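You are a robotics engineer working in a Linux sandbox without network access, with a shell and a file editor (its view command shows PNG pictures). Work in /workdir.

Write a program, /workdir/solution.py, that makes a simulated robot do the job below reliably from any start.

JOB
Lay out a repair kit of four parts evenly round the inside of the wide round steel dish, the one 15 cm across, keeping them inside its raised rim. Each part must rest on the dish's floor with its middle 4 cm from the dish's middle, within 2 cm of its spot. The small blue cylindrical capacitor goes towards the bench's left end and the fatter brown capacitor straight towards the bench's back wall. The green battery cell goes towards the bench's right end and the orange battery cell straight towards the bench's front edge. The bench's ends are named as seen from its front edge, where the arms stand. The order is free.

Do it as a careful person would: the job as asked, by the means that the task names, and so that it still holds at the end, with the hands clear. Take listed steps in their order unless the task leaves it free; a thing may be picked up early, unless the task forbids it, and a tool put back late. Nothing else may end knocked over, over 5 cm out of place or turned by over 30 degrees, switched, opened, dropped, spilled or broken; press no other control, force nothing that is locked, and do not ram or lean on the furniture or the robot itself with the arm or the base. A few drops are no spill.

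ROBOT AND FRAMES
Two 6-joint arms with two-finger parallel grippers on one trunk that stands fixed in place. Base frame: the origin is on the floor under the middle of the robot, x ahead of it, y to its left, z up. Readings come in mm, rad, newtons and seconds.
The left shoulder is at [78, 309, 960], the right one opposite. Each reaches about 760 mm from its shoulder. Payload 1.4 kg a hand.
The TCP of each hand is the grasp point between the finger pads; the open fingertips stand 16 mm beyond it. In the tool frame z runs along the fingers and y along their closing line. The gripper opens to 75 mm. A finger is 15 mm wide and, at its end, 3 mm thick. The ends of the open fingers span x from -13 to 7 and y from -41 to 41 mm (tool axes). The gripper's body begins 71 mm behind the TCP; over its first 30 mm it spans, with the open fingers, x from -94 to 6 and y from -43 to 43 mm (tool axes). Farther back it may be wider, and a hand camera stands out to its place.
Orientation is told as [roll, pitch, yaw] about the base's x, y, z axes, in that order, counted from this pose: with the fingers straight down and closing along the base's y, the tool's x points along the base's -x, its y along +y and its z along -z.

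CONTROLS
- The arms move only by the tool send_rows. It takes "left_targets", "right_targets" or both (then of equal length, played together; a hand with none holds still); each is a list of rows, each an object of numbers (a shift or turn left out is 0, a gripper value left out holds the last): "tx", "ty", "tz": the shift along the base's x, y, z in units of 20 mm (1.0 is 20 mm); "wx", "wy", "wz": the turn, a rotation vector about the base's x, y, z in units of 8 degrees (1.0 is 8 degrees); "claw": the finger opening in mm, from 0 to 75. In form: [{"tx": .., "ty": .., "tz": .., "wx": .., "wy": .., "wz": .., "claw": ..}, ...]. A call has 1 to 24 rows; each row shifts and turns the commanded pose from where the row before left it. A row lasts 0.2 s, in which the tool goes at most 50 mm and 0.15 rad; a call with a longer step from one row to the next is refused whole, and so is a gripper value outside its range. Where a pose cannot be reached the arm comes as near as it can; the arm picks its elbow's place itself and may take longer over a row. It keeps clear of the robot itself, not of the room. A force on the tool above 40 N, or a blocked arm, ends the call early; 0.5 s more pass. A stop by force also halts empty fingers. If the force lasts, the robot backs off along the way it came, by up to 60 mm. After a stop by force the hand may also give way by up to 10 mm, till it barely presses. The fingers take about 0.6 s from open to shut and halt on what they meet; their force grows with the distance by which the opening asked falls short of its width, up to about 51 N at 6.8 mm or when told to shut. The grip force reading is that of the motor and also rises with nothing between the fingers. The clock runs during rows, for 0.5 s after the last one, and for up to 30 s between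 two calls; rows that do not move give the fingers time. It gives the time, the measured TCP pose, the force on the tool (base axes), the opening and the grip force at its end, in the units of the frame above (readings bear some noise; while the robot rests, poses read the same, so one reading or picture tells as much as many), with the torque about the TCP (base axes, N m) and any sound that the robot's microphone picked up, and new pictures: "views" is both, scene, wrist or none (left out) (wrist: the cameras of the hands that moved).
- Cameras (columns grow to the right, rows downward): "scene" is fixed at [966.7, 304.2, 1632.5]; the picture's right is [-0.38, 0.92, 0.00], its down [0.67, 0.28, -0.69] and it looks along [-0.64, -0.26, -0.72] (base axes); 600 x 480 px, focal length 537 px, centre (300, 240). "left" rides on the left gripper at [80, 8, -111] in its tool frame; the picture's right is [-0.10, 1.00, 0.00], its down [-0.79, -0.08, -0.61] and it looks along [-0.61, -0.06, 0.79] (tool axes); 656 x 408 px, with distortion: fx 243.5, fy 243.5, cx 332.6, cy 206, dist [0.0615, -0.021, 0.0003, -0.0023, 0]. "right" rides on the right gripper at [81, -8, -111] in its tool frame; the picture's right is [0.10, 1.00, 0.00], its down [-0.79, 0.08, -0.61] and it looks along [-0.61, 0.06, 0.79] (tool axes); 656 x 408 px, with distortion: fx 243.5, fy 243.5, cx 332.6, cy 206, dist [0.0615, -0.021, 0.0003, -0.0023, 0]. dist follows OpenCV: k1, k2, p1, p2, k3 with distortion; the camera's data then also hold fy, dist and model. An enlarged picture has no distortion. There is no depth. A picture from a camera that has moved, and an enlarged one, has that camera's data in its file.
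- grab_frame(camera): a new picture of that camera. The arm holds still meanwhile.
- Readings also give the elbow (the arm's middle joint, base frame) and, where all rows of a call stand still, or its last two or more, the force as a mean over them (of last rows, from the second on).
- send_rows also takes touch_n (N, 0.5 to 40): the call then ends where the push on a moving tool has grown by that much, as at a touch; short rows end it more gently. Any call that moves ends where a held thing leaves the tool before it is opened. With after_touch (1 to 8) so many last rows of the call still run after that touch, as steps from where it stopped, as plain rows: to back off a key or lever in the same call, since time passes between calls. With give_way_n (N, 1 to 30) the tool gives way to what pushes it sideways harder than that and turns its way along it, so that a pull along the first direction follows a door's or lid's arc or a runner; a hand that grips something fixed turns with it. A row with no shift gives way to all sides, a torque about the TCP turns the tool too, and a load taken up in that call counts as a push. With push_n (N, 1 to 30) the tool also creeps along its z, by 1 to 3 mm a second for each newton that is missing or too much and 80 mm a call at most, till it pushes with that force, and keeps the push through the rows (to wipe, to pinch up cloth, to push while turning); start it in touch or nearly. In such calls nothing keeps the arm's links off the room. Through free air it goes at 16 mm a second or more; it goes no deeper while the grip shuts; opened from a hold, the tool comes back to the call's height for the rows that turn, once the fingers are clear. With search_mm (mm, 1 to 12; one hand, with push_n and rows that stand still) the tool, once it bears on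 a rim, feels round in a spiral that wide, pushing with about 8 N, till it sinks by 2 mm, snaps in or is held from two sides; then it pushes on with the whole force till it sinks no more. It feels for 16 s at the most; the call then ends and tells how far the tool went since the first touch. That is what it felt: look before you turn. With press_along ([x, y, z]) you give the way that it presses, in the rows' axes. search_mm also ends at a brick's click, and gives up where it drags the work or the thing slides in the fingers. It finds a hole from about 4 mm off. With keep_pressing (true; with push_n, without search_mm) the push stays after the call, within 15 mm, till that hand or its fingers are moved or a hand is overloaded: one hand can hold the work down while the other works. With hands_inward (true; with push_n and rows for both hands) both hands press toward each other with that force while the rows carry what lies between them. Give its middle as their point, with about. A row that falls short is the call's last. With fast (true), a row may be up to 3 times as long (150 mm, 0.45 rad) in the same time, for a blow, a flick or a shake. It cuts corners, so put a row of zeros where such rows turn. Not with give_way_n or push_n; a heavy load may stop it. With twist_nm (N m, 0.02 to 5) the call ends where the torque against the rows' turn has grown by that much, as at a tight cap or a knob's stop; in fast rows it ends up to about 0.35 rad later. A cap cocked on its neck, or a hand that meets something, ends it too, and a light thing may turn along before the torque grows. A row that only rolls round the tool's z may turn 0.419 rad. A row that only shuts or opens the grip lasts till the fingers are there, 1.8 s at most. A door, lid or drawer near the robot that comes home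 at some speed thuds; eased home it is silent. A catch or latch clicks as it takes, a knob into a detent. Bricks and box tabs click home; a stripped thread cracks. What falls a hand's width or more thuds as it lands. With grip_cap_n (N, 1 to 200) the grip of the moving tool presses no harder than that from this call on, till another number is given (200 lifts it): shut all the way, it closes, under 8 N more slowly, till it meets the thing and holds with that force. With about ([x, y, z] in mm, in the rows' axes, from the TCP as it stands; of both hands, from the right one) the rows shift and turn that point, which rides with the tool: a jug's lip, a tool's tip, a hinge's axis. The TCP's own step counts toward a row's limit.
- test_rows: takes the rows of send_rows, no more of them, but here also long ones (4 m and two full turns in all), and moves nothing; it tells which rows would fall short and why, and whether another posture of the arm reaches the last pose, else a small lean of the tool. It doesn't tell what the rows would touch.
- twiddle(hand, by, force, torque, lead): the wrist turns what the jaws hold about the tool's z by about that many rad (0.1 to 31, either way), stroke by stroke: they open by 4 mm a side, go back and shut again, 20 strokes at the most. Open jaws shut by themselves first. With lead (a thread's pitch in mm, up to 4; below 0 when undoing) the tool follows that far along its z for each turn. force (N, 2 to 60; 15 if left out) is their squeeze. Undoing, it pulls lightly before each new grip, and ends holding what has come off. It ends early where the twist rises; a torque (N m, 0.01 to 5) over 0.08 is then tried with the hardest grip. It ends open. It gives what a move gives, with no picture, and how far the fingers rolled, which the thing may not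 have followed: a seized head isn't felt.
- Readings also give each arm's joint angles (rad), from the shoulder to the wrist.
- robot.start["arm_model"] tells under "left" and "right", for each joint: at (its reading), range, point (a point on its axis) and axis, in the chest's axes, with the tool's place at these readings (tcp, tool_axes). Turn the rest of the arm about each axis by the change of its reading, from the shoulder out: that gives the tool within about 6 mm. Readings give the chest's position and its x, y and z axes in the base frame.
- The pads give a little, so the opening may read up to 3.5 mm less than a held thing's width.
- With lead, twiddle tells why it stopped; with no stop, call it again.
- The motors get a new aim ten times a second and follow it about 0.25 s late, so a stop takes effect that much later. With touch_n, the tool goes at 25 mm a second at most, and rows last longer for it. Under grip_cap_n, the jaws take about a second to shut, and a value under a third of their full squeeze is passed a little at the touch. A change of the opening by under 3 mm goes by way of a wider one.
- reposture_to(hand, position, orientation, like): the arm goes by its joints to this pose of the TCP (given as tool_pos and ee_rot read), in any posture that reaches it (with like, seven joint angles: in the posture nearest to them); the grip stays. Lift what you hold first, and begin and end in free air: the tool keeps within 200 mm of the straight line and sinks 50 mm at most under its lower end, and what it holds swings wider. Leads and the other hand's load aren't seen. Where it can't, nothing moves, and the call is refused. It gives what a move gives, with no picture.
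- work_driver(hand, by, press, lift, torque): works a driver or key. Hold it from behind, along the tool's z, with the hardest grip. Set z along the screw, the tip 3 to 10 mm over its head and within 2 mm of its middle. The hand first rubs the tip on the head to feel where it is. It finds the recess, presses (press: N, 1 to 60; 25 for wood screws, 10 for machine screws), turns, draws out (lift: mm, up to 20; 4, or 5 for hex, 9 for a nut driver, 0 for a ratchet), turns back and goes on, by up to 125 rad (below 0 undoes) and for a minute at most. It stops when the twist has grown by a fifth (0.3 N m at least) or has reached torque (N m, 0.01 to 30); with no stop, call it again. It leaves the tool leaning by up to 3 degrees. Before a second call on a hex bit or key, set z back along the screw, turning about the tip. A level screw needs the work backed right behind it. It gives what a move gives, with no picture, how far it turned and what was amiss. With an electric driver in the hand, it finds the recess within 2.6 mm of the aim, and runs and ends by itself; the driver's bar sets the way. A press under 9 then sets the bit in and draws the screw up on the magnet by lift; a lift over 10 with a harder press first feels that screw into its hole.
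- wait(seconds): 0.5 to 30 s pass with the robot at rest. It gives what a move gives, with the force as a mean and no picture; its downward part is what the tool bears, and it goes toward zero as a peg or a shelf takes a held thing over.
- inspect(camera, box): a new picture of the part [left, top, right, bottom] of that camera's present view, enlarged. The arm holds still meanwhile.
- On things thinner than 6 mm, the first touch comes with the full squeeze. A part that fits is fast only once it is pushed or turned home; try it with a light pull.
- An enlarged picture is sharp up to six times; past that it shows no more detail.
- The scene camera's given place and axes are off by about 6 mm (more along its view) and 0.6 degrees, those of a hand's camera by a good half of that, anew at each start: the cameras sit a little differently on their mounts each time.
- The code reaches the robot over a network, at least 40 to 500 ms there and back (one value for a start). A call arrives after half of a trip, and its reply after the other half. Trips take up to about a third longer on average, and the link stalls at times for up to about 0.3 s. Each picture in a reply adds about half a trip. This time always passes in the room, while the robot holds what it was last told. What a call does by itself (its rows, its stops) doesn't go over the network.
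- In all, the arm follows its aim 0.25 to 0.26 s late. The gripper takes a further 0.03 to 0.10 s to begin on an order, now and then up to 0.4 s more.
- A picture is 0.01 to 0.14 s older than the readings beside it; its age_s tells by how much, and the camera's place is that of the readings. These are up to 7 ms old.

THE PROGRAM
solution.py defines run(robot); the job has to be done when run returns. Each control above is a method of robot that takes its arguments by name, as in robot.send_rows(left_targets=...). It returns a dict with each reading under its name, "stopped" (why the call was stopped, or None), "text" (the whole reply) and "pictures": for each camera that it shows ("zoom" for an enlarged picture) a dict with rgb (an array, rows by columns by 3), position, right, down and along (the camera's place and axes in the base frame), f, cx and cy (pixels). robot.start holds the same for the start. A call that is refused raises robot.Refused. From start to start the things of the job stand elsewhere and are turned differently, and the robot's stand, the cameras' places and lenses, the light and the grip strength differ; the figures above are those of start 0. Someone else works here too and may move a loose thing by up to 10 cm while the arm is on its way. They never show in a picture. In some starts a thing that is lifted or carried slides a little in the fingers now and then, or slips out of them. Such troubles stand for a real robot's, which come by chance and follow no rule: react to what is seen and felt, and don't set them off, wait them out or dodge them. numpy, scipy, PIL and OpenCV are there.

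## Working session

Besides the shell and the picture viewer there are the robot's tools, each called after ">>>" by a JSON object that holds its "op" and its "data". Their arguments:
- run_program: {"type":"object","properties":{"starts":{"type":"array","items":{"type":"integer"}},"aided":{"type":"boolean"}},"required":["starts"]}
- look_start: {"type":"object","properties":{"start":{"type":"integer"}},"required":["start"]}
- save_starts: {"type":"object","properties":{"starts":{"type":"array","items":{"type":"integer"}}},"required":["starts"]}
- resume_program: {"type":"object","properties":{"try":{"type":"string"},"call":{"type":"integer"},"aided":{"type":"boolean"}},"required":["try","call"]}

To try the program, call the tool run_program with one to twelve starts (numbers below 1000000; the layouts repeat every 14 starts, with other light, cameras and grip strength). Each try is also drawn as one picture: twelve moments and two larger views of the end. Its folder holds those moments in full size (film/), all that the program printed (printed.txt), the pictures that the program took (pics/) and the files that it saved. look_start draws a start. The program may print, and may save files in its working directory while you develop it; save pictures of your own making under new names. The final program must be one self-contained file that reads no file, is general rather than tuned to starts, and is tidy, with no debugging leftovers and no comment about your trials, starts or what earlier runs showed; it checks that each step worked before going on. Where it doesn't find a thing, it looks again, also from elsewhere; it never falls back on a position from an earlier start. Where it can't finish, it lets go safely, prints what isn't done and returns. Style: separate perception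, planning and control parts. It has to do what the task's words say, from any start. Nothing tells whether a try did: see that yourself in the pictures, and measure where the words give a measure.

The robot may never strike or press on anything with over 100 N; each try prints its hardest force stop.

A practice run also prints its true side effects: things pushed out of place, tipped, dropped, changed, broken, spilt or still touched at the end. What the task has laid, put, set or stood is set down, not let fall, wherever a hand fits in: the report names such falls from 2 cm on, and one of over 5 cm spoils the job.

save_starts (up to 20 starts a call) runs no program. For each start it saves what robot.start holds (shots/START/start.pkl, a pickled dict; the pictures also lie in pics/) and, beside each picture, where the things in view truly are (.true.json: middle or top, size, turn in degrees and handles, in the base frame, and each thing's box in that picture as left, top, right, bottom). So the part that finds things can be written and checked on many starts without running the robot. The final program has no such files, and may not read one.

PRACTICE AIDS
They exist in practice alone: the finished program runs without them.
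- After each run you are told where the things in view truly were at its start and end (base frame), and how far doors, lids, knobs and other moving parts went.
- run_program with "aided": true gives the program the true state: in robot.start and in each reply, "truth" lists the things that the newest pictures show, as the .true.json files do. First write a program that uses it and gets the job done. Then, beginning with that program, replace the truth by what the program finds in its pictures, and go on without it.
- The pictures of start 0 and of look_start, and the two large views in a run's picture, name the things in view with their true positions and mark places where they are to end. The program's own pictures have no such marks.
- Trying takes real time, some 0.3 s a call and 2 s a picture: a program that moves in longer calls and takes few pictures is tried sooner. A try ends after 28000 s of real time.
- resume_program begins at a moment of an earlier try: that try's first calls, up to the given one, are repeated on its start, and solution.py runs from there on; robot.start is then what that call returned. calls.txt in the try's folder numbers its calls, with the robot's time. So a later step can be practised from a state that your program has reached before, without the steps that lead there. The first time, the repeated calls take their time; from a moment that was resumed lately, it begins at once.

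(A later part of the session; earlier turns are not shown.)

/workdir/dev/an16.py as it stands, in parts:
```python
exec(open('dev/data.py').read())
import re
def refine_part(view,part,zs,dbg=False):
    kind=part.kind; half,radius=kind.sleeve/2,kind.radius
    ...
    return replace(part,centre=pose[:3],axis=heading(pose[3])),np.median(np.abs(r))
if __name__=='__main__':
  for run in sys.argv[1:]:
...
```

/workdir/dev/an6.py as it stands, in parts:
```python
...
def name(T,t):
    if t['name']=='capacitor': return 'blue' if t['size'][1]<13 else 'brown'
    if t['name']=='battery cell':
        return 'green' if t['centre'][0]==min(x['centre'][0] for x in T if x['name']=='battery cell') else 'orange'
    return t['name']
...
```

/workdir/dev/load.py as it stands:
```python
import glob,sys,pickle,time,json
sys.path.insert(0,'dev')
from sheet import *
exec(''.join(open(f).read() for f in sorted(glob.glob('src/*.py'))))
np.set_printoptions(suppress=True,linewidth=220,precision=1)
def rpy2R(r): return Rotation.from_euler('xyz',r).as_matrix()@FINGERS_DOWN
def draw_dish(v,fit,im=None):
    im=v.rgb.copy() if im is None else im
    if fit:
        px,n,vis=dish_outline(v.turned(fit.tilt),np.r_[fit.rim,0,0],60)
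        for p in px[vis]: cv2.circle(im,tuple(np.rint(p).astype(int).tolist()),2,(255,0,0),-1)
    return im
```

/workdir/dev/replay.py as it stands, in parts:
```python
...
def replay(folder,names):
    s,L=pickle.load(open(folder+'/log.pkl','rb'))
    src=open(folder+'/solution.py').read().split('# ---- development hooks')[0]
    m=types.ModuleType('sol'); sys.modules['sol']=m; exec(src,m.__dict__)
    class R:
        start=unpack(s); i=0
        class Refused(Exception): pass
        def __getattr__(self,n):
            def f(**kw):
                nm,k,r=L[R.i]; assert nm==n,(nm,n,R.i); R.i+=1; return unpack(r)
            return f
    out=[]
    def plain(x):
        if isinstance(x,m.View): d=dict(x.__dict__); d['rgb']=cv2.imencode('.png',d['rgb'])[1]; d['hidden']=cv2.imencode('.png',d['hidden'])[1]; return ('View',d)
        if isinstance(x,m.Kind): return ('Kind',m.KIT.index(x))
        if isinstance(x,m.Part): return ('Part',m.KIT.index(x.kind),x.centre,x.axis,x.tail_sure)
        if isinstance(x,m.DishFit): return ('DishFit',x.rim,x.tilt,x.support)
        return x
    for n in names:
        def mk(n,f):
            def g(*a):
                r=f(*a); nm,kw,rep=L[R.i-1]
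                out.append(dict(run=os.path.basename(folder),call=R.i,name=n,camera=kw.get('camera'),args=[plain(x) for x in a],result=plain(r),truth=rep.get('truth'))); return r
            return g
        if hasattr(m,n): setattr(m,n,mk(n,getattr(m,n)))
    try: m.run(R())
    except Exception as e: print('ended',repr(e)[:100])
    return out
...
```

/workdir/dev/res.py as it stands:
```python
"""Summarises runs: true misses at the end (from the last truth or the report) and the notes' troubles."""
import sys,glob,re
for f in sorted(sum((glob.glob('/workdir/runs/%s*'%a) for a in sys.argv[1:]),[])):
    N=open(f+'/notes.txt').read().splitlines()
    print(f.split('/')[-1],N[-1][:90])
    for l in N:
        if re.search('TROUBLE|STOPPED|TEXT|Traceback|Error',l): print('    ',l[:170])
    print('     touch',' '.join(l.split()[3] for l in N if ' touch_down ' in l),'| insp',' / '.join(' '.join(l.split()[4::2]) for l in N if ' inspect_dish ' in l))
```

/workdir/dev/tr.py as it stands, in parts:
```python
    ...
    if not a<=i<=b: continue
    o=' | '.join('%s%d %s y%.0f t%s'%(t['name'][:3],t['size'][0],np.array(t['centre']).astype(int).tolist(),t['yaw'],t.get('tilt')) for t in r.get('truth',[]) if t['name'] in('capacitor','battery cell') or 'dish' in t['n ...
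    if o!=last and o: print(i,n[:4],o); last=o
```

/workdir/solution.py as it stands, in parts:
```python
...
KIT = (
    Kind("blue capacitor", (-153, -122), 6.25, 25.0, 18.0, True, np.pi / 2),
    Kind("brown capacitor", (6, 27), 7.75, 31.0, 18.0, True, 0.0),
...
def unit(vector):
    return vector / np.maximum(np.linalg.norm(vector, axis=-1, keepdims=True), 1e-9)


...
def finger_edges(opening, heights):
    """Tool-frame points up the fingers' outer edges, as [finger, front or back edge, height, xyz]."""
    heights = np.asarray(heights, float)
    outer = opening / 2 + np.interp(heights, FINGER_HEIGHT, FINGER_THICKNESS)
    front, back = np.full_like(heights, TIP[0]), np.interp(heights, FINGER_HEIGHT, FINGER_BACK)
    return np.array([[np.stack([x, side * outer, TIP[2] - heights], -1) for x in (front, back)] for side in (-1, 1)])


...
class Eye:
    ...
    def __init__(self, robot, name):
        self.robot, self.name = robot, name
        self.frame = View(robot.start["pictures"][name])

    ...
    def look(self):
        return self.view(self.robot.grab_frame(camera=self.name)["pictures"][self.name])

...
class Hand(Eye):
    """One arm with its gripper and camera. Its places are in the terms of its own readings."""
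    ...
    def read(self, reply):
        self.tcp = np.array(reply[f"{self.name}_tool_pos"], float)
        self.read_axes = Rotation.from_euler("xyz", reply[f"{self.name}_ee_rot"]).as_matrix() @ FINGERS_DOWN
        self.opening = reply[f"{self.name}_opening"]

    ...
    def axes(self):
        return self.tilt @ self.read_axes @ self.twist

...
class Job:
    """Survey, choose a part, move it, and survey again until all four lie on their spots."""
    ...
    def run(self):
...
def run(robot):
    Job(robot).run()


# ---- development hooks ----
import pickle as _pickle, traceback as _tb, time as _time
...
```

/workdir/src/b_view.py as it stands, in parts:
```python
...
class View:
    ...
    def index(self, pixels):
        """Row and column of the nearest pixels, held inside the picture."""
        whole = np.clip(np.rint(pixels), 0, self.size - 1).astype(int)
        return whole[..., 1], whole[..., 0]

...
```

```bash
cd /workdir && python dev/res.py 009; for s in 8; do grep -v "find_dish\|survey\|  travel\| rise" runs/009_start$s/notes.txt | cut -c1-150 | sed -n '1,400p' | grep -n "" | sed -n '60,190p'; done
```

```text
009_start5 388 t550 survey  blu 6 bro 9 gre 6 ora 4
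     touch 2.73 0.22 2.39 -4.17 1.16 -0.98 3.16 0.26 1.64 2.04 2.13 -2.41 0.85 6.17 0.38 0.02 3.96 | insp 9 264 231 296 / 7 8 230 296 / 7 8 17 296 / 7 9 15 4 / 26 33 29 24 / 6 9 7 4 / 6 9 6 4
009_start7 253 t369 survey  blu 2 bro 6 gre 8 ora 5
     touch 0.78 1.02 -0.22 -6.26 0.52 0.17 -1.96 2.26 1.19 3.80 | insp 1 455 188 275 / 2 7 187 276 / 1 8 7 276 / 1 7 7 5 / 2 6 8 5
009_start8 469 t608 survey  blu 10 bro 13 gre 7 ora 7
     276 t361 recover  TROUBLE the fingers don't come down beside the orange cell
     touch -0.27 0.40 4.62 -3.03 5.50 1.14 2.98 1.80 6.65 0.90 6.84 -6.43 0.36 0.63 3.51 2.72 1.54 4.59 0.47 1.72 | insp 11 305 256 317 / 10 14 256 317 / 12 10 256 318 / 12 10 11 318 / 10 11 13 16 / 9 13 13 6 / 10 13 14 6 / 10 13 7 6 / 10 13 7 7
009_start9 372 t498 survey  blu 6 bro 2 gre 6 ora 11
     touch 1.31 2.86 -2.97 1.97 -3.50 0.91 1.00 1.58 2.91 2.52 -2.11 1.20 3.20 -1.85 0.88 | insp 3 326 318 350 / 11 10 318 350 / 10 8 21 350 / 12 13 11 350 / 10 12 12 27 / 12 12 10 2 / 6 2 6 11
60:124 t177 travel  | right [460.5  -9.3 990.7] [-144.   -0.   20.] o60.1
61:125 t177 find_camera_shift [ 4.8 -0.4 -2.6] 1.00 
62:127 t182 travel  | right [523.4 -12.1 949.9] [-93.  12.  37.] o24.9
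63:130 t182 recognise_part <bro [537.8   2.2 869.3] ax[-0.14, -0.99, -0.0] m1.60 1> 
64:130 t182 approach <side 1 lean 37 True <pose [534.4  -5.5 880.4] [-98.  12.  37.] o24 c5.8>> 
65:131 t186 lower  | right [531.1  -6.3 910.4] [-98.  12.  38.] o24.9
66:132 t186 recognise_part <bro [535.6   2.7 869.3] ax[-0.09, -1.0, -0.0] m1.52 0> 
67:141 t196 touch_down 1.14 5.50 | right [534.5  -3.4 881.4] [-98.  13.  38.] o24.9
68:142 t196 recognise_part  
69:143 t199 grip  | right [535.5  -1.2 880.9] [-98.  13.  39.] o15.3
70:145 t202 lift_off  | right [529.4  -1.8 896.7] [-98.  11.  37.] o15.3
71:148 t205 travel  | right [524.6  19.3 939.9] [-100.   12.   38.] o15.3
72:150 t208 lower  | right [527.2  23.8 903.6] [-100.   12.   37.] o14.8
73:157 t215 touch_down 2.98 5.30 | right [532.8  24.5 881.8] [-100.   13.   38.] o14.8
74:160 t219 release  | right [534.6  25.3 882.5] [-100.   13.   38.] o25.1
75:162 t221 lift_off  | right [527.2  25.8 899.2] [-100.   12.   36.] o25.1
76:165 t227 travel  | right [451.7 -15.3 995.8] [-144.   -0.   21.] o60.2
77:168 t227 recognise_part <blu [514.5  51.4 867.3] ax[-1.0, 0.08, -0.0] m1.64 1> 
78:169 t227 recognise_part <bro [543.8  29.7 868.8] ax[-0.22, -0.97, -0.0] m1.33 1> 
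79:170 t227 recognise_part <bro [544.1  29.7 868.8] ax[-0.21, -0.98, -0.0] m1.37 1> 
80:170 t227 inspect_dish  blu 12 bro 10 gre 256 ora 318
81:171 t235 travel  | right [ 223.7 -436.4 1013.9] [140.   0.  10.] o60.2
82:174 t235 recognise_part <gre [ 504.  -270.7  860.7] ax[-0.03, -1.0, -0.0] m1.89 1> 
83:175 t235 recognise_part <ora [ 607.8 -255.9  860.7] ax[0.01, -1.0, -0.0] m1.73 1> 
84:177 t246 travel  | right [ 497.9 -303.4  933.8] [-92.   1.  26.] o31.3
85:179 t246 recognise_part <gre [ 498.1 -274.3  853.9] ax[-0.03, -1.0, -0.0] m1.76 1> 
86:179 t246 calibrate_twist  | right [ 497.9 -303.4  933.8] [-92.   1.  26.] o31.3
87:180 t246 recognise_part <gre [ 498.1 -273.4  853.9] ax[-0.06, -1.0, -0.0] m1.59 1> 
88:180 t246 approach <side 1 lean 26 True <pose [ 497.6 -282.1  864.2] [-93.   0.  26.] o31 c0.0>> 
89:181 t250 lower  | right [ 499.4 -282.7  890.1] [-93.   0.  26.] o31.3
90:182 t250 recognise_part <gre [ 496.5 -273.1  853.9] ax[-0.05, -1.0, -0.0] m1.77 1> 
91:191 t259 touch_down 1.80 7.70 | right [ 497.6 -281.1  866. ] [-93.   0.  26.] o31.2
92:192 t259 recognise_part <gre [ 496.8 -278.3  855.7] ax[-0.04, -1.0, -0.0] m1.66 1> 
93:193 t262 grip  | right [ 497.5 -281.2  866. ] [-93.   0.  26.] o13.3
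94:195 t265 lift_off  | right [ 497.2 -281.1  881.7] [-93.  -1.  26.] o13.3
95:197 t272 travel  | right [496.6 -29.6 929.8] [-180.   -4.   26.] o13.3
96:199 t275 lower  | right [501.1 -21.6 897.6] [-171.    0.   26.] o13.3
97:206 t281 touch_down 6.65 7.80 | right [502.7 -20.1 880.5] [-171.    0.   26.] o13.3
98:209 t285 release  | right [503.6 -17.2 880.8] [-170.   -0.   26.] o24.1
99:210 t287 lift_off  | right [505.2 -16.5 897.1] [-170.    0.   26.] o24.1
100:212 t290 travel  | right [466.   -9.3 978.7] [-145.    0.   20.] o59.8
101:215 t290 recognise_part <blu [511.9  52.9 867. ] ax[-1.0, 0.09, 0.0] m1.71 1> 
102:216 t290 recognise_part <bro [540.7  32.5 868.5] ax[-0.18, -0.98, -0.0] m1.34 1> 
103:217 t290 recognise_part <bro [540.7  31.2 868.5] ax[-0.27, -0.96, -0.0] m1.32 1> 
104:218 t290 recognise_part <gre [509.1 -18.9 867.9] ax[-0.98, -0.18, -0.0] m1.78 1> 
105:218 t290 inspect_dish  blu 12 bro 10 gre 11 ora 318
106:219 t299 travel  | right [ 223.8 -436.5 1014.3] [140.  -0.  10.] o59.8
107:222 t299 recognise_part <ora [ 608.  -255.9  861. ] ax[0.01, -1.0, -0.0] m1.73 1> 
108:224 t309 travel  | right [ 582.9 -287.4  937.8] [-90.  15.  26.] o30.9
109:226 t309 recognise_part <ora [ 601.3 -261.3  855.9] ax[-0.05, -1.0, -0.0] m1.57 1> 
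110:226 t309 calibrate_twist  | right [ 582.9 -287.4  937.8] [-88.  16.  26.] o30.9
111:227 t309 recognise_part <ora [ 601.4 -260.8  855.9] ax[-0.02, -1.0, -0.0] m1.53 1> 
112:227 t309 approach <side 1 lean 26 True <pose [ 598.  -269.5  868.3] [-91.  15.  26.] o31 c2.6>> 
113:228 t313 lower  | right [ 593.5 -266.4  897.9] [-90.  16.  27.] o30.9
114:229 t313 recognise_part <ora [ 600.7 -263.5  855.9] ax[-0.01, -1.0, -0.0] m1.55 1> 
115:238 t322 touch_down 0.90 5.60 | right [ 595.7 -272.8  869.1] [-90.  15.  26.] o30.9
116:239 t322 recognise_part <ora [ 600.7 -270.5  856.8] ax[-0.02, -1.0, -0.0] m1.63 1> 
117:242 t327 lift_off  | right [ 587.7 -273.1  885.8] [-90.  13.  26.] o30.9
118:243 t328 lower  | right [ 593.8 -278.8  890.1] [-91.  16.  27.] o30.9
119:244 t328 recognise_part <ora [ 601.1 -265.6  856.8] ax[-0.02, -1.0, -0.0] m1.52 1> 
120:251 t335 touch_down 6.84 5.10 | right [ 598.5 -275.1  875.9] [-92.  17.  27.] o30.9
121:252 t335 recognise_part <ora [ 599.2 -282.5  863.7] ax[0.02, 1.0, 0.0] m1.34 1> 
122:254 t338 lift_off  | right [ 590.6 -274.   894.4] [-92.  16.  27.] o30.9
123:255 t340 lower  | right [ 590.9 -288.6  897.9] [-91.  16.  26.] o30.9
124:256 t340 recognise_part <ora [ 599.7 -279.9  863.7] ax[0.04, 1.0, 0.0] m1.49 1> 
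125:270 t354 touch_down -6.43 7.70 | right [ 599.4 -288.5  869.5] [-91.  18.  26.] o30.9
126:271 t354 recognise_part <ora [ 600.8 -271.9  857.3] ax[-0.03, -1.0, -0.0] m1.64 1> 
127:274 t359 lift_off  | right [ 589.6 -288.2  889.6] [-91.  16.  26.] o30.9
128:275 t360 lift_off  | right [ 588.3 -288.5  909.5] [-91.  16.  26.] o30.9
129:276 t361 recover  TROUBLE the fingers don't come down beside the orange cell
130:278 t368 travel  | right [ 225.7 -438.  1025.7] [140.   0.  10.] o30.9
131:281 t368 recognise_part <ora [ 608.1 -255.7  861. ] ax[0.0, -1.0, -0.0] m1.71 1> 
132:283 t379 travel  | right [ 581.7 -285.7  938.1] [-90.  15.  26.] o30.9
133:285 t379 recognise_part <ora [ 601.8 -260.6  855.9] ax[-0.01, -1.0, -0.0] m1.75 1> 
134:285 t379 calibrate_twist  | right [ 581.7 -285.7  938.1] [-90.  16.  26.] o30.9
135:286 t379 recognise_part <ora [ 601.4 -261.2  855.9] ax[-0.0, -1.0, -0.0] m1.59 1> 
136:286 t379 approach <side 1 lean 26 True <pose [ 598.  -269.9  868.3] [-90.  15.  26.] o31 c2.7>> 
137:287 t383 lower  | right [ 592.3 -268.7  895.3] [-90.  15.  26.] o30.9
138:288 t383 recognise_part <ora [ 601.3 -262.5  855.9] ax[-0.02, -1.0, -0.0] m1.64 1> 
139:297 t392 touch_down 0.36 5.40 | right [ 598.3 -269.2  868.6] [-90.  15.  26.] o30.9
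140:298 t392 recognise_part <ora [ 600.6 -268.4  856.3] ax[-0.02, -1.0, -0.0] m1.75 1> 
141:301 t397 lift_off  | right [ 589.2 -269.5  884.4] [-90.  13.  26.] o30.9
142:302 t398 lower  | right [ 593.6 -274.6  888.9] [-90.  15.  26.] o30.9
143:303 t398 recognise_part <ora [ 601.3 -265.6  856.3] ax[-0.01, -1.0, -0.0] m1.56 1> 
144:316 t411 touch_down 0.63 5.60 | right [ 601.  -275.2  869.2] [-91.  17.  26.] o30.9
145:317 t411 recognise_part <ora [ 601.  -270.6  856.9] ax[-0.01, -1.0, -0.0] m1.64 1> 
146:318 t414 grip  | right [ 603.  -275.   866.9] [-91.  17.  26.] o13.4
147:321 t418 lift_off  | right [ 594.  -275.3  888.4] [-91.  15.  26.] o13.4
148:323 t424 travel  | right [450.4  14.9 937.9] [-90.   4.  26.] o13.4
149:325 t427 lower  | right [449.5  18.  904.9] [-90.   4.  26.] o13.4
150:333 t434 touch_down 3.51 5.70 | right [450.8  19.3 883.7] [-90.   4.  26.] o13.4
151:336 t438 release  | right [451.4  19.6 881.8] [-90.   4.  26.] o24.4
152:337 t440 lift_off  | right [451.7  20.2 901.1] [-90.   4.  26.] o24.8
153:339 t444 travel  | right [454.7  -8.3 970.9] [-143.    0.   19.] o60.6
154:342 t444 recognise_part <blu [512.2  51.2 867.7] ax[-1.0, 0.05, 0.0] m1.70 1> 
155:343 t444 recognise_part <bro [542.1  30.8 869.2] ax[-0.14, -0.99, -0.0] m1.38 1> 
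156:344 t444 recognise_part <gre [512.6 -20.2 868.5] ax[-0.98, -0.2, -0.0] m1.75 1> 
157:345 t444 recognise_part <ora [457.   35.  868.5] ax[-0.03, -1.0, -0.0] m1.69 1> 
158:345 t444 inspect_dish  blu 10 bro 11 gre 13 ora 16
159:346 t453 travel  | right [ 222.2 -436.6 1022.7] [140.  -0.  10.] o60.6
160:350 t462 travel  | left [459.9  49.7 950. ] [88.  3. 20.] o27.1
161:353 t462 recognise_part <ora [453.   28.8 871.3] ax[0.02, -1.0, -0.0] m1.71 1> 
162:353 t462 approach <side -1 lean 20 True <pose [453.6  27.7 882.2] [91.  3. 20.] o27 c2.4>> 
163:354 t466 lower  | left [453.8  25.7 908. ] [90.  3. 21.] o27.1
164:355 t466 recognise_part <ora [451.6  29.2 871.3] ax[0.03, -1.0, -0.0] m1.64 1> 
165:361 t473 touch_down 2.72 5.50 | left [451.9  27.4 884.9] [90.  3. 20.] o26.9
166:362 t473 recognise_part <ora [452.8  31.2 874.1] ax[0.02, -1.0, -0.0] m1.61 1> 
167:363 t475 grip  | left [454.2  26.7 884.7] [90.  3. 21.] o13.8
168:364 t477 lift_off  | left [455.7  25.3 901.5] [90.  3. 20.] o13.8
169:366 t480 travel  | left [454.7  15.1 916.4] [100.   1.  20.] o13.8
170:368 t482 lower  | left [451.6  11.1 909.1] [100.   1.  20.] o13.8
171:377 t490 touch_down 1.54 5.50 | left [452.8   9.4 886.2] [100.   0.  20.] o13.8
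172:380 t494 release  | left [453.8   9.7 886.4] [100.  -1.  20.] o24.2
173:381 t495 lift_off  | left [456.2   8.  910.1] [100.  -1.  21.] o24.2
174:383 t499 travel  | left [467.9  28.  980.5] [146.   0.  20.] o60.0
175:386 t499 recognise_part <blu [512.3  49.4 873.1] ax[-1.0, 0.01, -0.0] m1.72 1> 
176:387 t499 recognise_part <bro [542.9  32.1 874.6] ax[-0.09, -1.0, -0.0] m1.47 1> 
177:388 t499 recognise_part <gre [514.5 -22.7 874. ] ax[-0.98, -0.21, -0.0] m1.81 1> 
178:389 t499 recognise_part <ora [463.1  16.2 874. ] ax[0.16, -0.99, -0.0] m1.80 1> 
179:389 t499 inspect_dish  blu 9 bro 13 gre 13 ora 6
180:390 t508 travel  | left [ 222.5  438.8 1014.2] [-140.   -0.   10.] o60.0
181:393 t515 travel  | left [471.3  33.  989.1] [147.   0.  21.] o60.0
182:396 t515 recognise_part <blu [512.3  48.6 868.8] ax[-1.0, 0.03, -0.0] m1.74 1> 
183:397 t515 recognise_part <bro [543.   29.7 870.3] ax[-0.14, -0.99, -0.0] m1.46 1> 
184:398 t515 recognise_part <gre [513.9 -23.9 869.7] ax[-0.98, -0.22, -0.0] m1.79 1> 
185:399 t515 recognise_part <ora [462.4  14.1 869.7] ax[0.16, -0.99, -0.0] m1.81 1> 
186:399 t515 inspect_dish  blu 10 bro 13 gre 14 ora 6
187:400 t524 travel  | left [ 222.2  438.7 1013.5] [-140.   -0.   10.] o60.0
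188:403 t532 travel  | left [484.9 -19.7 950.2] [-168.    6.   32.] o31.1
189:406 t532 recognise_part <gre [514.1 -27.9 875. ] ax[-0.97, -0.24, -0.0] m1.58 1> 
190:406 t532 approach <side 1 lean 32 True <pose [503.5 -29.3 886.1] [-166.    6.   32.] o27 c1.1>> 
```

```bash
cd /workdir && cat > dev/an17.py <<'E'
"""Per placement: true error against the plan, along the tool's forward direction and across it; and the pick's views."""
import sys,pickle,glob,cv2,numpy as np,types,os
np.set_printoptions(suppress=True,linewidth=220,precision=1)
def unpack(r):
    r=dict(r); r['pictures']={k:{**p,'rgb':cv2.imdecode(p['rgb'],1)} for k,p in r['pictures'].items()}; return r
def go(folder):
    s,L=pickle.load(open(folder+'/log.pkl','rb'))
    src=open(folder+'/solution.py').read().split('# ---- development hooks')[0]
    m=types.ModuleType('sol'); sys.modules['sol']=m; exec(src,m.__dict__)
    exec(open('dev/an16.py').read().split("import re\n")[1].split("if __name__")[0],m.__dict__)
    class R:
        start=unpack(s); i=0
        class Refused(Exception): pass
        def __getattr__(self,n):
            def f(**kw):
                nm,k,r=L[R.i]; assert nm==n,(nm,n,R.i); R.i+=1; return unpack(r)
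            return f
    S=dict(views=[]); out=[]
    rp=m.recognise_part
    def rp2(v,k,near):
        r=rp(v,k,near)
        if r is not None and L[R.i-1][1]['camera']!='scene':
            p,e=m.refine_part(v,r,10.); S['views'].append(dict(call=R.i,origin=v.origin,c=r.centre,m=r.match,free=p.centre,e=e))
        return r
    m.recognise_part=rp2
    g=m.Hand.grip
    def g2(h,held):
        tips=h.tcp+m.finger_edges(h.opening,[0.]).reshape(-1,3)@h.axes.T
        S['pick']=dict(views=S['views'][-4:],tcp=h.tcp.copy(),axes=h.axes.copy(),held=h.tcp+h.axes@held.centre,floor=tips[:,2].min(),call=R.i,r=held.kind.radius,shift=h.camera_shift.copy()); S['views']=[]
        return g(h,held)
    m.Hand.grip=g2
    fd=m.Job.find_dish_again
    def fd2(j,h,l):
        r=fd(j,h,l); S['rim']=r.rim; return r
    m.Job.find_dish_again=fd2
    lay=m.Hand.lay
    def lay2(h,pose,hi):
        held=h.held; p=lay(h,pose,hi)
        T=L[R.i-1][2].get('truth') or []
        for j in range(R.i,len(L)):
            if L[j][0]=='grab_frame': T=L[j][2]['truth']; break
        dish=[t for t in T if 'dish' in t['name']]
        geo=p.centre+p.axis*p.kind.tail/2
        if dish:
            d=np.array(dish[0]['centre']); rel=(geo-S['rim'])*[1,1,0]
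            c=min((np.array(t['centre'])-d for t in T if t['name'] in('capacitor','battery cell')),key=lambda c:np.linalg.norm(c[:2]-rel[:2]))
            fw=m.unit(h.axes[:,0]*[1,1,0]); err=(c-rel)*[1,1,0]
            out.append(dict(run=folder[-10:],kind=p.kind.name[:3],hand=h.name[0],fw=err@fw,lat=err@np.cross(m.UP,fw),err=err,pick=S['pick'],call=R.i,place_fw=fw))
        return p
    m.Hand.lay=lay2
    try: m.run(R())
    except Exception as e: print('ended',repr(e)[:100])
    return out
if __name__=='__main__':
    for f in sys.argv[1:]:
        pickle.dump(go(f),open('data/place_'+os.path.basename(f)+'.p','wb'))
E
(python dev/an17.py runs/009_start5 runs/009_start7 runs/008_start1 runs/008_start9 & python dev/an17.py runs/009_start8 runs/009_start9 runs/008_start7; wait) > /dev/null
cat > dev/an18.py <<'E'
import pickle,glob,numpy as np,sys
for f in sorted(glob.glob('data/place_'+(sys.argv[1] if len(sys.argv)>1 else '')+'*.p')):
    for o in pickle.load(open(f,'rb')):
        P=o['pick']; fw=P['axes'][:,0]*[1,1,0]; fw/=np.linalg.norm(fw)
        s='%s %s %s fw%5.1f lat%5.1f | tips%4.1f |'%(o['run'][-10:].replace('_start','_'),o['kind'],o['hand'],o['fw'],o['lat'],P['floor']+P['r']-P['held'][2])
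        for v in P['views'][-3:]:
            sg=v['origin']-v['c']; t=np.hypot(*sg[:2])/sg[2]
            s+=' [%d t%.1f a%5.1f z%4.1f free a%5.1f z%4.1f]'%(v['call']-P['call'],t,(v['c']-P['held'])@fw,v['c'][2]-P['floor']-P['r'],(v['free']-P['held'])@fw,v['free'][2]-P['floor']-P['r'])
        print(s)
E
python dev/an18.py
```

```text
008_1 blu l fw -5.7 lat -0.3 | tips-0.6 | [-13 t1.1 a -1.4 z 3.4 free a -5.1 z-0.2] [-12 t1.1 a -0.7 z 3.4 free a -5.0 z-0.6] [-10 t1.5 a  4.3 z 3.4 free a -2.0 z 0.4]
008_1 bro l fw -8.0 lat -2.8 | tips-0.2 | [-13 t1.2 a -2.0 z 2.5 free a -3.7 z 1.1] [-12 t1.1 a -0.2 z 2.5 free a -2.7 z 0.5] [-10 t2.0 a  4.9 z 2.5 free a -1.8 z 0.4]
008_1 gre r fw -1.0 lat -2.0 | tips-0.0 | [-11 t0.8 a -4.5 z-0.9 free a -6.8 z-3.7] [-10 t0.7 a -1.0 z-0.9 free a -3.7 z-4.1] [-8 t1.1 a -0.9 z-0.9 free a -5.5 z-5.2]
008_1 ora r fw -6.0 lat -2.0 | tips-2.0 | [-10 t0.8 a -3.5 z-1.4 free a -4.4 z-2.3] [-9 t0.8 a -3.4 z-1.4 free a -4.3 z-2.1] [-7 t1.1 a -3.4 z-1.4 free a -5.9 z-3.6]
008_7 blu r fw  0.3 lat  0.1 | tips-1.5 | [-11 t1.0 a  2.0 z 0.6 free a  1.3 z-0.3] [-10 t1.1 a -1.8 z 0.6 free a  0.9 z 2.5] [-8 t1.5 a -1.4 z 0.6 free a -0.0 z 2.0]
008_9 blu l fw  1.3 lat  0.9 | tips-0.9 | [-13 t0.9 a -0.8 z 1.7 free a -3.0 z-0.9] [-12 t0.9 a -1.0 z 1.7 free a -2.7 z-0.4] [-10 t1.3 a  1.0 z 1.7 free a -0.4 z 0.8]
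008_9 bro l fw -3.7 lat -0.4 | tips-2.4 | [-11 t1.2 a -1.3 z 0.0 free a  5.2 z 5.4] [-10 t1.2 a -2.7 z 0.0 free a  4.9 z 6.3] [-8 t1.6 a -3.7 z 0.0 free a  0.2 z 2.8]
008_9 ora r fw-13.6 lat -0.2 | tips-2.0 | [-12 t1.1 a -3.1 z 1.7 free a -0.9 z 3.5] [-11 t1.1 a -3.3 z 1.7 free a -0.9 z 3.9] [-9 t1.7 a -0.4 z 1.7 free a  0.8 z 2.1]
008_9 ora l fw -3.8 lat -1.8 | tips-0.8 | [-16 t1.2 a-17.2 z-11.2 free a-17.8 z-12.3] [-8 t0.8 a -8.2 z-5.1 free a -7.7 z-4.8] [-6 t1.2 a -6.2 z-5.1 free a -8.1 z-6.4]
008_9 gre r fw-10.6 lat  4.3 | tips-1.0 | [-11 t1.1 a -4.9 z-1.6 free a -2.6 z 0.9] [-10 t1.1 a -5.0 z-1.6 free a -1.3 z 1.9] [-8 t1.6 a -4.5 z-1.6 free a -4.9 z-2.0]
008_9 gre l fw -4.0 lat -0.8 | tips-1.6 | [-17 t0.7 a-12.5 z-3.0 free a-12.4 z-3.1] [-10 t1.0 a -1.9 z 1.9 free a -2.3 z 2.2] [-8 t1.5 a  0.2 z 1.9 free a -0.8 z 1.2]
009_5 blu l fw -6.7 lat  2.0 | tips-0.1 | [-14 t1.6 a -1.5 z-0.1 free a-12.1 z-5.8] [-10 t1.3 a -2.2 z-0.1 free a-10.6 z-5.5] [0 t1.7 a -0.0 z 0.1 free a-10.8 z-5.2]
009_5 bro l fw -7.4 lat -1.9 | tips-0.5 | [-13 t1.1 a  2.5 z 4.7 free a -2.4 z 1.6] [-11 t1.5 a  5.0 z 4.7 free a -2.9 z 0.3] [0 t2.3 a -0.0 z 0.6 free a -3.8 z-1.1]
009_5 gre r fw-14.0 lat -3.0 | tips-0.2 | [-12 t0.8 a -3.3 z 1.2 free a-12.7 z-10.3] [-10 t1.0 a  0.6 z 1.2 free a -3.7 z-4.5] [0 t1.4 a  0.0 z 0.2 free a -5.0 z-4.9]
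009_5 ora r fw -3.0 lat -1.0 | tips-0.1 | [-12 t0.9 a -1.5 z-0.1 free a  0.1 z 1.6] [-10 t1.1 a -1.5 z-0.1 free a  0.3 z 1.4] [0 t1.3 a  0.0 z 0.1 free a -0.8 z-1.1]
009_5 gre l fw -6.3 lat  0.1 | tips-1.2 | [-16 t2.2 a  4.3 z 3.4 free a -2.7 z-0.3] [-13 t1.8 a  3.0 z 3.4 free a -3.0 z 0.5] [0 t2.4 a -0.0 z 1.0 free a -2.2 z-0.5]
009_5 blu r fw -4.7 lat -3.0 | tips-0.5 | [-16 t2.7 a  1.3 z 0.3 free a -6.9 z-2.3] [-12 t2.0 a -3.3 z 0.3 free a -6.3 z-1.5] [0 t2.7 a  0.2 z 0.4 free a -6.9 z-2.3]
009_7 blu r fw -0.7 lat  0.0 | tips-0.9 | [-10 t2.0 a -0.1 z-0.2 free a -1.7 z-0.7] [-6 t1.8 a -3.3 z-0.2 free a -0.6 z 1.4] [0 t2.0 a  0.4 z 0.8 free a -0.4 z 1.0]
009_7 bro l fw -8.0 lat -1.2 | tips-1.1 | [-29 t1.7 a 19.1 z 6.9 free a  5.9 z-0.2] [-12 t2.4 a -1.7 z 0.6 free a -1.8 z 1.4] [-10 t2.1 a -1.2 z 0.6 free a -5.8 z-0.3]
009_7 gre r fw -7.0 lat -1.0 | tips-0.1 | [-12 t0.8 a -1.5 z 2.1 free a -7.9 z-5.5] [-10 t1.0 a -0.8 z 2.1 free a -8.0 z-5.3] [0 t1.4 a  0.1 z 0.1 free a -7.0 z-4.9]
009_7 ora r fw -5.0 lat  0.1 | tips-0.0 | [-11 t1.1 a -2.1 z-1.2 free a -4.5 z-4.2] [-9 t1.0 a -2.3 z-1.2 free a -3.3 z-3.1] [0 t1.3 a  0.0 z 0.0 free a  1.2 z 0.2]
009_8 blu l fw -8.7 lat  4.0 | tips-0.6 | [-15 t1.7 a  1.6 z 0.2 free a -2.6 z-1.6] [-11 t1.5 a -2.9 z 0.2 free a -4.0 z-0.6] [0 t1.7 a -0.0 z 0.6 free a -5.4 z-1.8]
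009_8 bro l fw-17.0 lat -3.8 | tips-0.1 | [-14 t0.9 a -1.2 z 3.2 free a-13.1 z-8.4] [-12 t1.4 a  0.9 z 3.2 free a -9.9 z-3.1] [0 t1.8 a -0.0 z 0.2 free a -8.5 z-3.1]
009_8 bro r fw -9.7 lat  3.2 | tips-0.9 | [-24 t1.0 a -4.2 z 3.4 free a  0.5 z-4.9] [-12 t1.2 a -1.6 z-0.2 free a -6.4 z-4.3] [-10 t1.9 a -2.3 z-0.2 free a -6.4 z-2.3]
009_8 gre r fw-11.2 lat -0.0 | tips-0.1 | [-12 t1.1 a -4.8 z-1.7 free a-11.4 z-7.7] [-10 t1.4 a -5.1 z-1.7 free a-12.1 z-7.0] [0 t1.7 a  0.0 z 0.1 free a -9.1 z-4.8]
009_8 ora r fw-14.0 lat -0.6 | tips-2.5 | [-19 t1.7 a -2.7 z 1.8 free a-14.6 z-4.5] [-14 t1.4 a -5.4 z 1.8 free a-10.0 z-1.1] [0 t1.7 a -0.5 z 2.4 free a-12.1 z-3.6]
009_8 ora l fw -1.8 lat -4.8 | tips-0.4 | [-9 t0.9 a -2.5 z-2.3 free a -5.9 z-6.6] [-7 t1.1 a -2.1 z-2.3 free a -5.6 z-5.2] [0 t1.3 a -0.1 z 0.4 free a -5.0 z-3.2]
009_8 gre l fw -3.9 lat  2.2 | tips-0.2 | [-10 t2.2 a  0.5 z-0.3 free a -4.7 z-2.5] [-6 t2.0 a -1.0 z-0.3 free a -3.5 z-1.5] [0 t2.3 a  0.4 z 0.1 free a -3.9 z-2.2]
009_9 blu l fw -9.3 lat  2.0 | tips-0.9 | [-11 t0.8 a -0.3 z-0.5 free a -7.1 z-8.2] [-9 t1.3 a -2.6 z-0.5 free a-11.7 z-7.3] [0 t1.6 a -0.1 z 0.9 free a-14.9 z-6.9]
009_9 bro l fw -8.0 lat -1.4 | tips-1.9 | [-12 t1.3 a -6.9 z 4.9 free a -1.4 z 8.5] [-10 t1.6 a -2.9 z 4.9 free a -3.6 z 4.2] [0 t2.2 a  0.4 z 1.9 free a -1.3 z 1.0]
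009_9 gre r fw-17.5 lat  3.3 | tips-0.5 | [-14 t1.1 a -3.0 z 3.9 free a-11.2 z-3.1] [-12 t1.7 a  4.0 z 3.9 free a -7.7 z-4.2] [0 t2.9 a  0.1 z 0.4 free a -7.9 z-2.8]
009_9 gre l fw -9.9 lat -1.3 | tips-1.8 | [-12 t1.1 a -6.9 z 0.7 free a -7.6 z-0.9] [-10 t1.6 a -3.8 z 0.7 free a -6.3 z-1.0] [0 t2.2 a -0.3 z 1.7 free a -5.9 z-0.6]
009_9 ora r fw-22.5 lat -2.9 | tips-2.3 | [-19 t2.5 a  1.9 z 4.4 free a-12.0 z-2.4] [-14 t1.8 a -1.2 z 4.4 free a -3.5 z 2.1] [0 t2.7 a -0.5 z 2.2 free a-14.6 z-2.6]
009_9 ora l fw  0.5 lat  3.0 | tips-0.4 | [-11 t1.6 a  1.5 z 2.1 free a -5.4 z-1.8] [-8 t1.5 a  1.7 z 2.1 free a -3.6 z-1.4] [0 t1.7 a  0.2 z 0.3 free a -3.5 z-1.5]
```

```bash
cd /workdir && cat > dev/an19.py <<'E'
import pickle,glob,numpy as np,sys
rows=[]
for f in sorted(glob.glob('data/place_*.p')):
    for o in pickle.load(open(f,'rb')):
        P=o['pick']; fw=P['axes'][:,0]*[1,1,0]; fw/=np.linalg.norm(fw)
        V=P['views']; touch=V[-1] if V[-1]['call']==P['call'] else None
        app=V[-2] if touch else V[-1]; hov=V[-3] if touch else V[-2]
        def feat(v):
            if v is None: return [np.nan]*5
            sg=v['origin']-v['c']; return [np.hypot(*sg[:2])/sg[2],(v['c']-P['held'])@fw,v['c'][2]-P['floor']-P['r'],(v['free']-P['held'])@fw,v['free'][2]-P['floor']-P['r']]
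        rows.append([o['fw'],*feat(hov),*feat(app),*feat(touch),['blu','bro','gre','ora'].index(o['kind'])])
R=np.array(rows); y=R[:,0]
print('plain',y.mean(),y.std())
for n,i in(('hover',1),('approach',6),('touch',11)):
    t,a,z,fa,fz=R[:,i:i+5].T; ok=np.isfinite(t)
    print(n,ok.sum(),'free: mean %.1f sd %.1f'%(np.mean((y-fa)[ok]),np.std((y-fa)[ok])),' as is: %.1f sd %.1f'%(np.mean((y-a)[ok]),np.std((y-a)[ok])),'free z',[round(np.mean(fz[ok&(R[:,-1]==k)]),1) for k in range(4)],np.std(fz[ok]))
    for d in(0,1,2,3,4,5):
        e=(y-(a-(z+d)*t))[ok]; e2=(y-(fa+a-(z+d)*t)/2)[ok]; print('   d',d,'mean %.1f sd %.1f | with free mean %.1f sd %.1f'%(e.mean(),e.std(),e2.mean(),e2.std()))
E
python dev/an19.py
```

```text
plain -7.371782000578802 5.407081137692391
hover 34 free: mean -2.1 sd 4.5  as is: -5.7 sd 5.8 free z [np.float64(-2.1), np.float64(0.8), np.float64(-3.0), np.float64(-2.3)] 4.123856066757501
   d 0 mean -4.3 sd 4.6 | with free mean -3.2 sd 3.9
   d 1 mean -3.0 sd 4.5 | with free mean -2.5 sd 3.8
   d 2 mean -1.6 sd 4.6 | with free mean -1.9 sd 3.8
   d 3 mean -0.3 sd 4.6 | with free mean -1.2 sd 3.8
   d 4 mean 1.0 sd 4.8 | with free mean -0.5 sd 3.9
   d 5 mean 2.3 sd 5.0 | with free mean 0.1 sd 3.9
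approach 34 free: mean -2.7 sd 5.2  as is: -6.2 sd 6.2 free z [np.float64(-1.3), np.float64(0.3), np.float64(-2.9), np.float64(-1.7)] 3.01263254922598
   d 0 mean -4.7 sd 4.7 | with free mean -3.7 sd 4.5
   d 1 mean -3.2 sd 4.7 | with free mean -2.9 sd 4.5
   d 2 mean -1.7 sd 4.7 | with free mean -2.2 sd 4.5
   d 3 mean -0.2 sd 4.8 | with free mean -1.4 sd 4.5
   d 4 mean 1.3 sd 4.8 | with free mean -0.7 sd 4.4
   d 5 mean 2.8 sd 4.9 | with free mean 0.1 sd 4.4
touch 21 free: mean -2.4 sd 4.5  as is: -8.5 sd 5.6 free z [np.float64(-3.1), np.float64(-1.1), np.float64(-3.0), np.float64(-2.0)] 2.081906507891314
   d 0 mean -7.0 sd 5.1 | with free mean -4.7 sd 4.3
   d 1 mean -5.1 sd 5.0 | with free mean -3.8 sd 4.3
   d 2 mean -3.2 sd 5.0 | with free mean -2.8 sd 4.2
   d 3 mean -1.3 sd 5.0 | with free mean -1.8 sd 4.2
   d 4 mean 0.6 sd 5.0 | with free mean -0.9 sd 4.2
   d 5 mean 2.5 sd 5.1 | with free mean 0.1 sd 4.2
```

```bash
cd /workdir && grep -B1 -h "find_camera_shift" runs/00[789]*/notes.txt | grep -v "^--" | paste - - | awk '{print}' | sed -E 's/.*\| (left|right).*o([0-9.]+).*find_camera_shift \[(.*)\].*/\1 \2 \3/' > /tmp/sh.txt; for f in runs/00[789]*/notes.txt; do grep -c find_camera_shift $f | xargs -I{} sh -c "for i in \$(seq {}); do echo $f; done"; done | paste - /tmp/sh.txt | awk '{printf "%s %s o%s  %5.1f %5.1f %5.1f  ray %5.1f\n",$1,$2,$3,$4,$5,$6,-0.5*$4+0.865*$6}'
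cat > dev/an20.py <<'E'
import pickle,glob,numpy as np,sys,collections
D=collections.defaultdict(list)
for f in sorted(glob.glob('data/place_*.p')):
    for o in pickle.load(open(f,'rb')):
        P=o['pick']; v=P['views'][-1]; sg=v['origin']-v['c']; s=sg[2]/np.linalg.norm(sg)
        D[o['run'][-1],o['hand']].append((o['kind'],round(o['fw']),round((v['free'][2]-P['floor']-P['r'])/s),round(P['shift']@[-.5,0,.865],1)))
for k in sorted(D): print(k,D[k][0][3],[x[:3] for x in D[k]])
E
python dev/an20.py
```

```text
runs/007_start0/notes.txt right o59.8   -0.4  -5.2   1.0  ray   1.1
runs/007_start0/notes.txt left o60.3    1.0   3.0  -2.6  ray  -2.7
runs/007_start1/notes.txt right o59.8   -0.4  -3.0   2.0  ray   1.9
runs/007_start1/notes.txt left o59.9    3.6  -4.6  -2.2  ray  -3.7
runs/007_start2/notes.txt left o59.8   -2.6   2.4   5.2  ray   5.8
runs/007_start2/notes.txt right o60.0   -1.2   3.0   6.2  ray   6.0
runs/008_start1/notes.txt left o60.0    3.4  -4.6  -2.6  ray  -3.9
runs/008_start1/notes.txt right o60.1   -0.6  -3.2   2.8  ray   2.7
runs/008_start7/notes.txt right o60.1    1.8  -1.0  -2.8  ray  -3.3
runs/008_start7/notes.txt left o60.3   -1.6   2.2   3.8  ray   4.1
runs/008_start9/notes.txt left o59.9   -3.2   1.6   1.8  ray   3.2
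runs/008_start9/notes.txt right o60.1   -6.8   2.8   8.2  ray  10.5
runs/009_start5/notes.txt left o60.1   -1.6   0.0   5.4  ray   5.5
runs/009_start5/notes.txt right o59.7   -2.6  -2.6   2.6  ray   3.5
runs/009_start7/notes.txt right o60.0    1.4  -1.2  -3.4  ray  -3.6
runs/009_start7/notes.txt left o59.9   -1.4   1.8   2.2  ray   2.6
runs/009_start8/notes.txt left o59.8    3.2   0.6   0.2  ray  -1.4
runs/009_start8/notes.txt right o60.1    4.8  -0.4  -2.6  ray  -4.6
runs/009_start9/notes.txt left o59.9   -2.6   1.6   2.8  ray   3.7
runs/009_start9/notes.txt right o60.1   -6.8   3.0   8.0  ray  10.3
('1', 'l') -3.9 [('blu', -6, 1), ('bro', -8, 1)]
('1', 'r') 2.7 [('gre', -1, -8), ('ora', -6, -5)]
('5', 'l') 5.5 [('blu', -7, -10), ('bro', -7, -3), ('gre', -6, -1)]
('5', 'r') 3.5 [('gre', -14, -8), ('ora', -3, -2), ('blu', -5, -7)]
('7', 'l') 2.6 [('bro', -8, -1)]
('7', 'r') -3.3 [('blu', 0, 4), ('blu', -1, 2), ('gre', -7, -8), ('ora', -5, 0)]
('8', 'l') -1.4 [('blu', -9, -4), ('bro', -17, -6), ('ora', -2, -5), ('gre', -4, -6)]
('8', 'r') -4.6 [('bro', -10, -5), ('gre', -11, -10), ('ora', -14, -7)]
('9', 'l') 3.2 [('blu', 1, 1), ('bro', -4, 5), ('ora', -4, -10), ('gre', -4, 2), ('blu', -9, -13), ('bro', -8, 2), ('gre', -10, -1), ('ora', 1, -3)]
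('9', 'r') 10.5 [('ora', -14, 4), ('gre', -11, -4), ('gre', -17, -8), ('ora', -22, -8)]
```

```bash
cd /workdir && sed -n 9,34p runs/009_start9/notes.txt | cut -c1-150; python dev/lg.py rows 009_start9 14 32 | cut -c1-170;  sed -n 12,22p runs/008_start9/notes.txt | cut -c1-150; python dev/lg.py rows 008_start9 16 30 | cut -c1-170
```

```text
9 t6 recognise_part <ora [ 578.3 -264.4  848.4] ax[-0.0, -1.0, -0.0] m1.87 1> 
9 t6 survey  blu 180 bro 326 gre 318 ora 350
10 t23 travel  | left [518.5  94.3 968.3] [156.   0.  19.] o59.9
11 t23 find_camera_shift [-2.6  1.6  2.8] 1.00 
12 t23 find_dish <dish [557.7  57.9 893.2] tilt[ 2.1  2.2 -0. ] s0.85> 
13 t30 travel  | left [552.1 303.3 942.4] [88. -6. 26.] o29.2
15 t30 recognise_part <blu [558.  298.4 857.4] ax[-0.01, -1.0, -0.0] m1.52 1> 
15 t30 calibrate_twist  | left [552.1 303.3 942.4] [88. -6. 26.] o29.2
16 t30 recognise_part <blu [558.3 298.7 857.4] ax[-0.04, -1.0, -0.0] m1.52 1> 
16 t30 approach <side -1 lean 26 True <pose [557.3 303.5 869.5] [88. -6. 26.] o30 c0.4>> 
17 t34 lower  | left [555.3 304.3 892.2] [87. -6. 26.] o29.2
18 t34 recognise_part <blu [557.  296.5 857.4] ax[-0.06, -1.0, -0.0] m1.54 1> 
26 t43 touch_down 1.31 7.00 | left [556.6 302.3 870.8] [87. -6. 26.] o29.2
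27 t43 recognise_part <blu [556.7 299.1 858.7] ax[-0.04, -1.0, -0.0] m1.50 1> 
28 t46 grip  | left [556.4 302.  870.1] [87. -6. 26.] o11.3
29 t48 lift_off  | left [558.6 302.  885.3] [88. -6. 26.] o11.3
30 t49 rise  | left [552.  301.7 924.7] [88. -6. 26.] o11.3
31 t54 travel  | left [547.6  99.2 931. ] [180.   0.  26.] o11.3
32 t54 find_dish <dish [554.5  60.2 895.3] tilt[-1.2  0.3 -0. ] s0.79> 
33 t57 lower  | left [546.1 100.4 905.1] [-180.    0.   26.] o11.3
41 t65 touch_down 2.86 5.10 | left [548.   98.6 888.6] [-180.    0.   26.] o11.3
44 t68 release  | left [547.2  98.6 887.1] [-180.    0.   26.] o22.3
45 t70 lift_off  | left [549.2  97.3 907.9] [180.   0.  26.] o22.3
46 t71 rise  | left [549.3  98.1 941.7] [-180.    0.   26.] o22.3
47 t73 travel  | left [520.8  79.2 986.4] [155.  -0.  20.] o60.5
48 t73 find_dish <dish [561.8  55.4 902.2] tilt[ 2.2  0.9 -0. ] s0.88> 
14 grab_frame {'camera': 'left'}
15 inspect {'camera': 'left', 'box': [245, 64, 409, 166]}
16 inspect {'camera': 'left', 'box': [234, 45, 410, 155]}
17 t 34.0 l 8 cmd [  2.6   0.3 -48.9  -0.2   0.5  -0.4] moved [  3.2   1.  -50.2] at [555.3 304.3 892.2] F [4.3, 0.4, 1.6] o 29.2 0.0  
18 inspect {'camera': 'left', 'box': [229, 92, 429, 217]}
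19 t 35.9 l 2 cmd [-0.3 -1.8 -7.   0.   0.   0. ] moved [ -1.6  -1.3 -10.7] at [553.7 303.  881.5] F [-4.0, 0.4, -0.2] o 29.2 0.1  
20 t 36.9 l 2 cmd [ 0.3 -0.  -3.   0.   0.   0. ] moved [ 1.1  0.5 -1.4] at [554.8 303.5 880.1] F [3.1, 1.3, 1.3] o 29.2 0.0  
21 t 37.9 l 2 cmd [ 0.3 -1.3 -3.   0.   0.   0. ] moved [ 1.1 -1.  -1.3] at [555.9 302.5 878.8] F [3.2, 0.5, 1.3] o 29.2 0.0  
22 t 38.9 l 2 cmd [ 0.3 -0.  -3.   0.   0.   0. ] moved [ 1.  -0.4 -0.9] at [556.9 302.1 877.9] F [8.0, 1.7, 0.0] o 29.2 0.1  
23 t 39.9 l 2 cmd [-0.8 -0.5 -3.   0.   0.   0. ] moved [-1.3  0.3 -5.1] at [555.6 302.4 872.8] F [0.6, 0.2, 1.3] o 29.2 0.0  
24 t 40.9 l 2 cmd [ 0.3 -0.  -3.   0.   0.   0. ] moved [ 1.1  0.1 -0.9] at [556.7 302.5 871.9] F [2.8, 0.8, 0.6] o 29.2 0.0  
25 t 41.9 l 2 cmd [ 0.3 -0.  -3.   0.   0.   0. ] moved [-0.2 -0.3 -0.7] at [556.5 302.2 871.2] F [-0.3, 0.2, 0.5] o 29.2 0.6  
26 t 42.9 l 2 cmd [ 0.3 -0.  -3.   0.   0.   0. ] moved [ 0.1  0.1 -0.4] at [556.6 302.3 870.8] F [-0.3, 0.2, 3.4] o 29.2 0.1  
27 inspect {'camera': 'left', 'box': [222, 117, 438, 251]}
28 t 46.1 l 4 cmd [0. 0. 0. 0. 0. 0.] moved [-0.2 -0.3 -0.7] at [556.4 302.  870.1] F [-1.1, -1.0, 2.9] o 11.3 24.5  
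29 t 47.5 l 4 cmd [ 1.8  0.1 20.   0.   0.   0. ] moved [ 2.2  0.  15.2] at [558.6 302.  885.3] F [-9.1, -0.7, -1.4] o 11.3 24.0  
30 t 49.1 l 5 cmd [-4.9  0.2 44.9  0.   0.   0. ] moved [-6.6 -0.3 39.4] at [552.  301.7 924.7] F [-5.0, -0.8, -1.8] o 11.3 24.2  
31 t 54.3 l 23 cmd [  -5.  -203.     0.8   -7.     7.1   92.3] moved [  -4.4 -202.5    6.3] at [547.6  99.2 931. ] F [-11.3, 7.0, -3.1] o 11.3 24.4  
32 grab_frame {'camera': 'left'}
11 t23 find_camera_shift [-3.2  1.6  1.8] 1.00 
12 t23 find_dish <dish [557.1  57.3 896.9] tilt[ 1.1  2.5 -0. ] s0.85> 
13 t30 travel  | left [549.7 276.8 945.7] [-93.   6.  26.] o29.2
15 t30 recognise_part <blu [556.7 298.1 861.1] ax[-0.05, -1.0, -0.0] m1.72 1> 
15 t30 calibrate_twist  | left [549.7 276.8 945.7] [-93.   6.  26.] o29.2
16 t30 recognise_part <blu [556.9 298.4 861.1] ax[-0.06, -1.0, -0.0] m1.72 1> 
16 t30 approach <side 1 lean 26 True <pose [555.4 293.7 873.2] [-93.   6.  26.] o30 c0.4>> 
17 t34 lower  | left [553.3 294.8 888.5] [-93.   5.  26.] o29.2
18 t34 recognise_part <blu [556.5 296.4 861.1] ax[-0.01, -1.0, -0.0] m1.70 1> 
28 t45 touch_down -0.80 5.50 | left [557.3 292.7 872.4] [-93.   6.  26.] o29.2
29 t48 grip  | left [555.4 292.5 871.2] [-93.   6.  26.] o11.2
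16 inspect {'camera': 'left', 'box': [252, 66, 415, 168]}
17 t 34.5 l 8 cmd [  3.1  17.1 -48.5   0.3   0.3  -0.7] moved [  3.6  18.  -57.2] at [553.3 294.8 888.5] F [0.0, -0.2, -1.0] o 29.2 0.0  
18 inspect {'camera': 'left', 'box': [225, 98, 432, 227]}
19 t 36.3 l 2 cmd [ 0.6 -1.8 -3.   0.   0.   0. ] moved [ 0.2 -1.  -0.8] at [553.5 293.8 887.7] F [6.1, -1.0, 0.2] o 29.2 0.1  
20 t 37.3 l 2 cmd [ 0.5 -1.2 -3.   0.   0.   0. ] moved [-0.1 -0.5 -2.6] at [553.4 293.3 885.1] F [1.1, 0.0, 0.1] o 29.2 0.1  
21 t 38.3 l 2 cmd [ 0.3 -0.  -3.   0.   0.   0. ] moved [ 1.7 -0.4 -0.1] at [555.1 292.9 885. ] F [2.7, 0.3, 0.2] o 29.2 0.0  
22 t 39.3 l 2 cmd [ 0.3 -0.  -3.   0.   0.   0. ] moved [ 0.7 -0.1 -0.9] at [555.8 292.8 884.1] F [1.5, 0.6, 1.8] o 29.2 0.1  
23 t 40.2 l 2 cmd [ 0.3 -0.  -3.   0.   0.   0. ] moved [ 0.8  0.1 -1.8] at [556.6 292.9 882.3] F [1.9, -0.9, 0.9] o 29.2 0.2  
24 t 41.2 l 2 cmd [-1.1 -0.7 -3.   0.   0.   0. ] moved [-2.1 -0.5 -5.9] at [554.5 292.4 876.4] F [-0.4, 0.3, 0.2] o 29.2 0.1  
25 t 42.2 l 2 cmd [ 0.3 -0.  -3.   0.   0.   0. ] moved [-0.3 -0.1 -2.3] at [554.2 292.3 874.1] F [-2.8, 0.9, 0.9] o 29.2 0.0  
26 t 43.3 l 2 cmd [ 0.3 -0.  -3.   0.   0.   0. ] moved [ 1.5  0.3 -1.2] at [555.7 292.6 872.9] F [0.6, 0.0, 0.7] o 29.2 0.1  
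27 t 44.3 l 2 cmd [ 0.3 -0.  -3.   0.   0.   0. ] moved [ 1.1  0.2 -0.2] at [556.8 292.8 872.7] F [-0.2, -0.1, 0.6] o 29.2 0.1  
28 t 45.3 l 2 cmd [ 0.3 -0.  -3.   0.   0.   0. ] moved [ 0.5 -0.1 -0.3] at [557.3 292.7 872.4] F [1.7, 0.0, 2.4] o 29.2 0.0  
29 t 47.5 l 4 cmd [0. 0. 0. 0. 0. 0.] moved [-1.9 -0.2 -1.2] at [555.4 292.5 871.2] F [-0.3, 1.3, 2.9] o 11.2 24.2  
30 t 48.9 l 4 cmd [ 1.9  0.1 20.   0.   0.   0. ] moved [ 1.7  0.2 16.1] at [557.1 292.7 887.3] F [-6.6, 1.0, -1.3] o 11.1 25.0  
```

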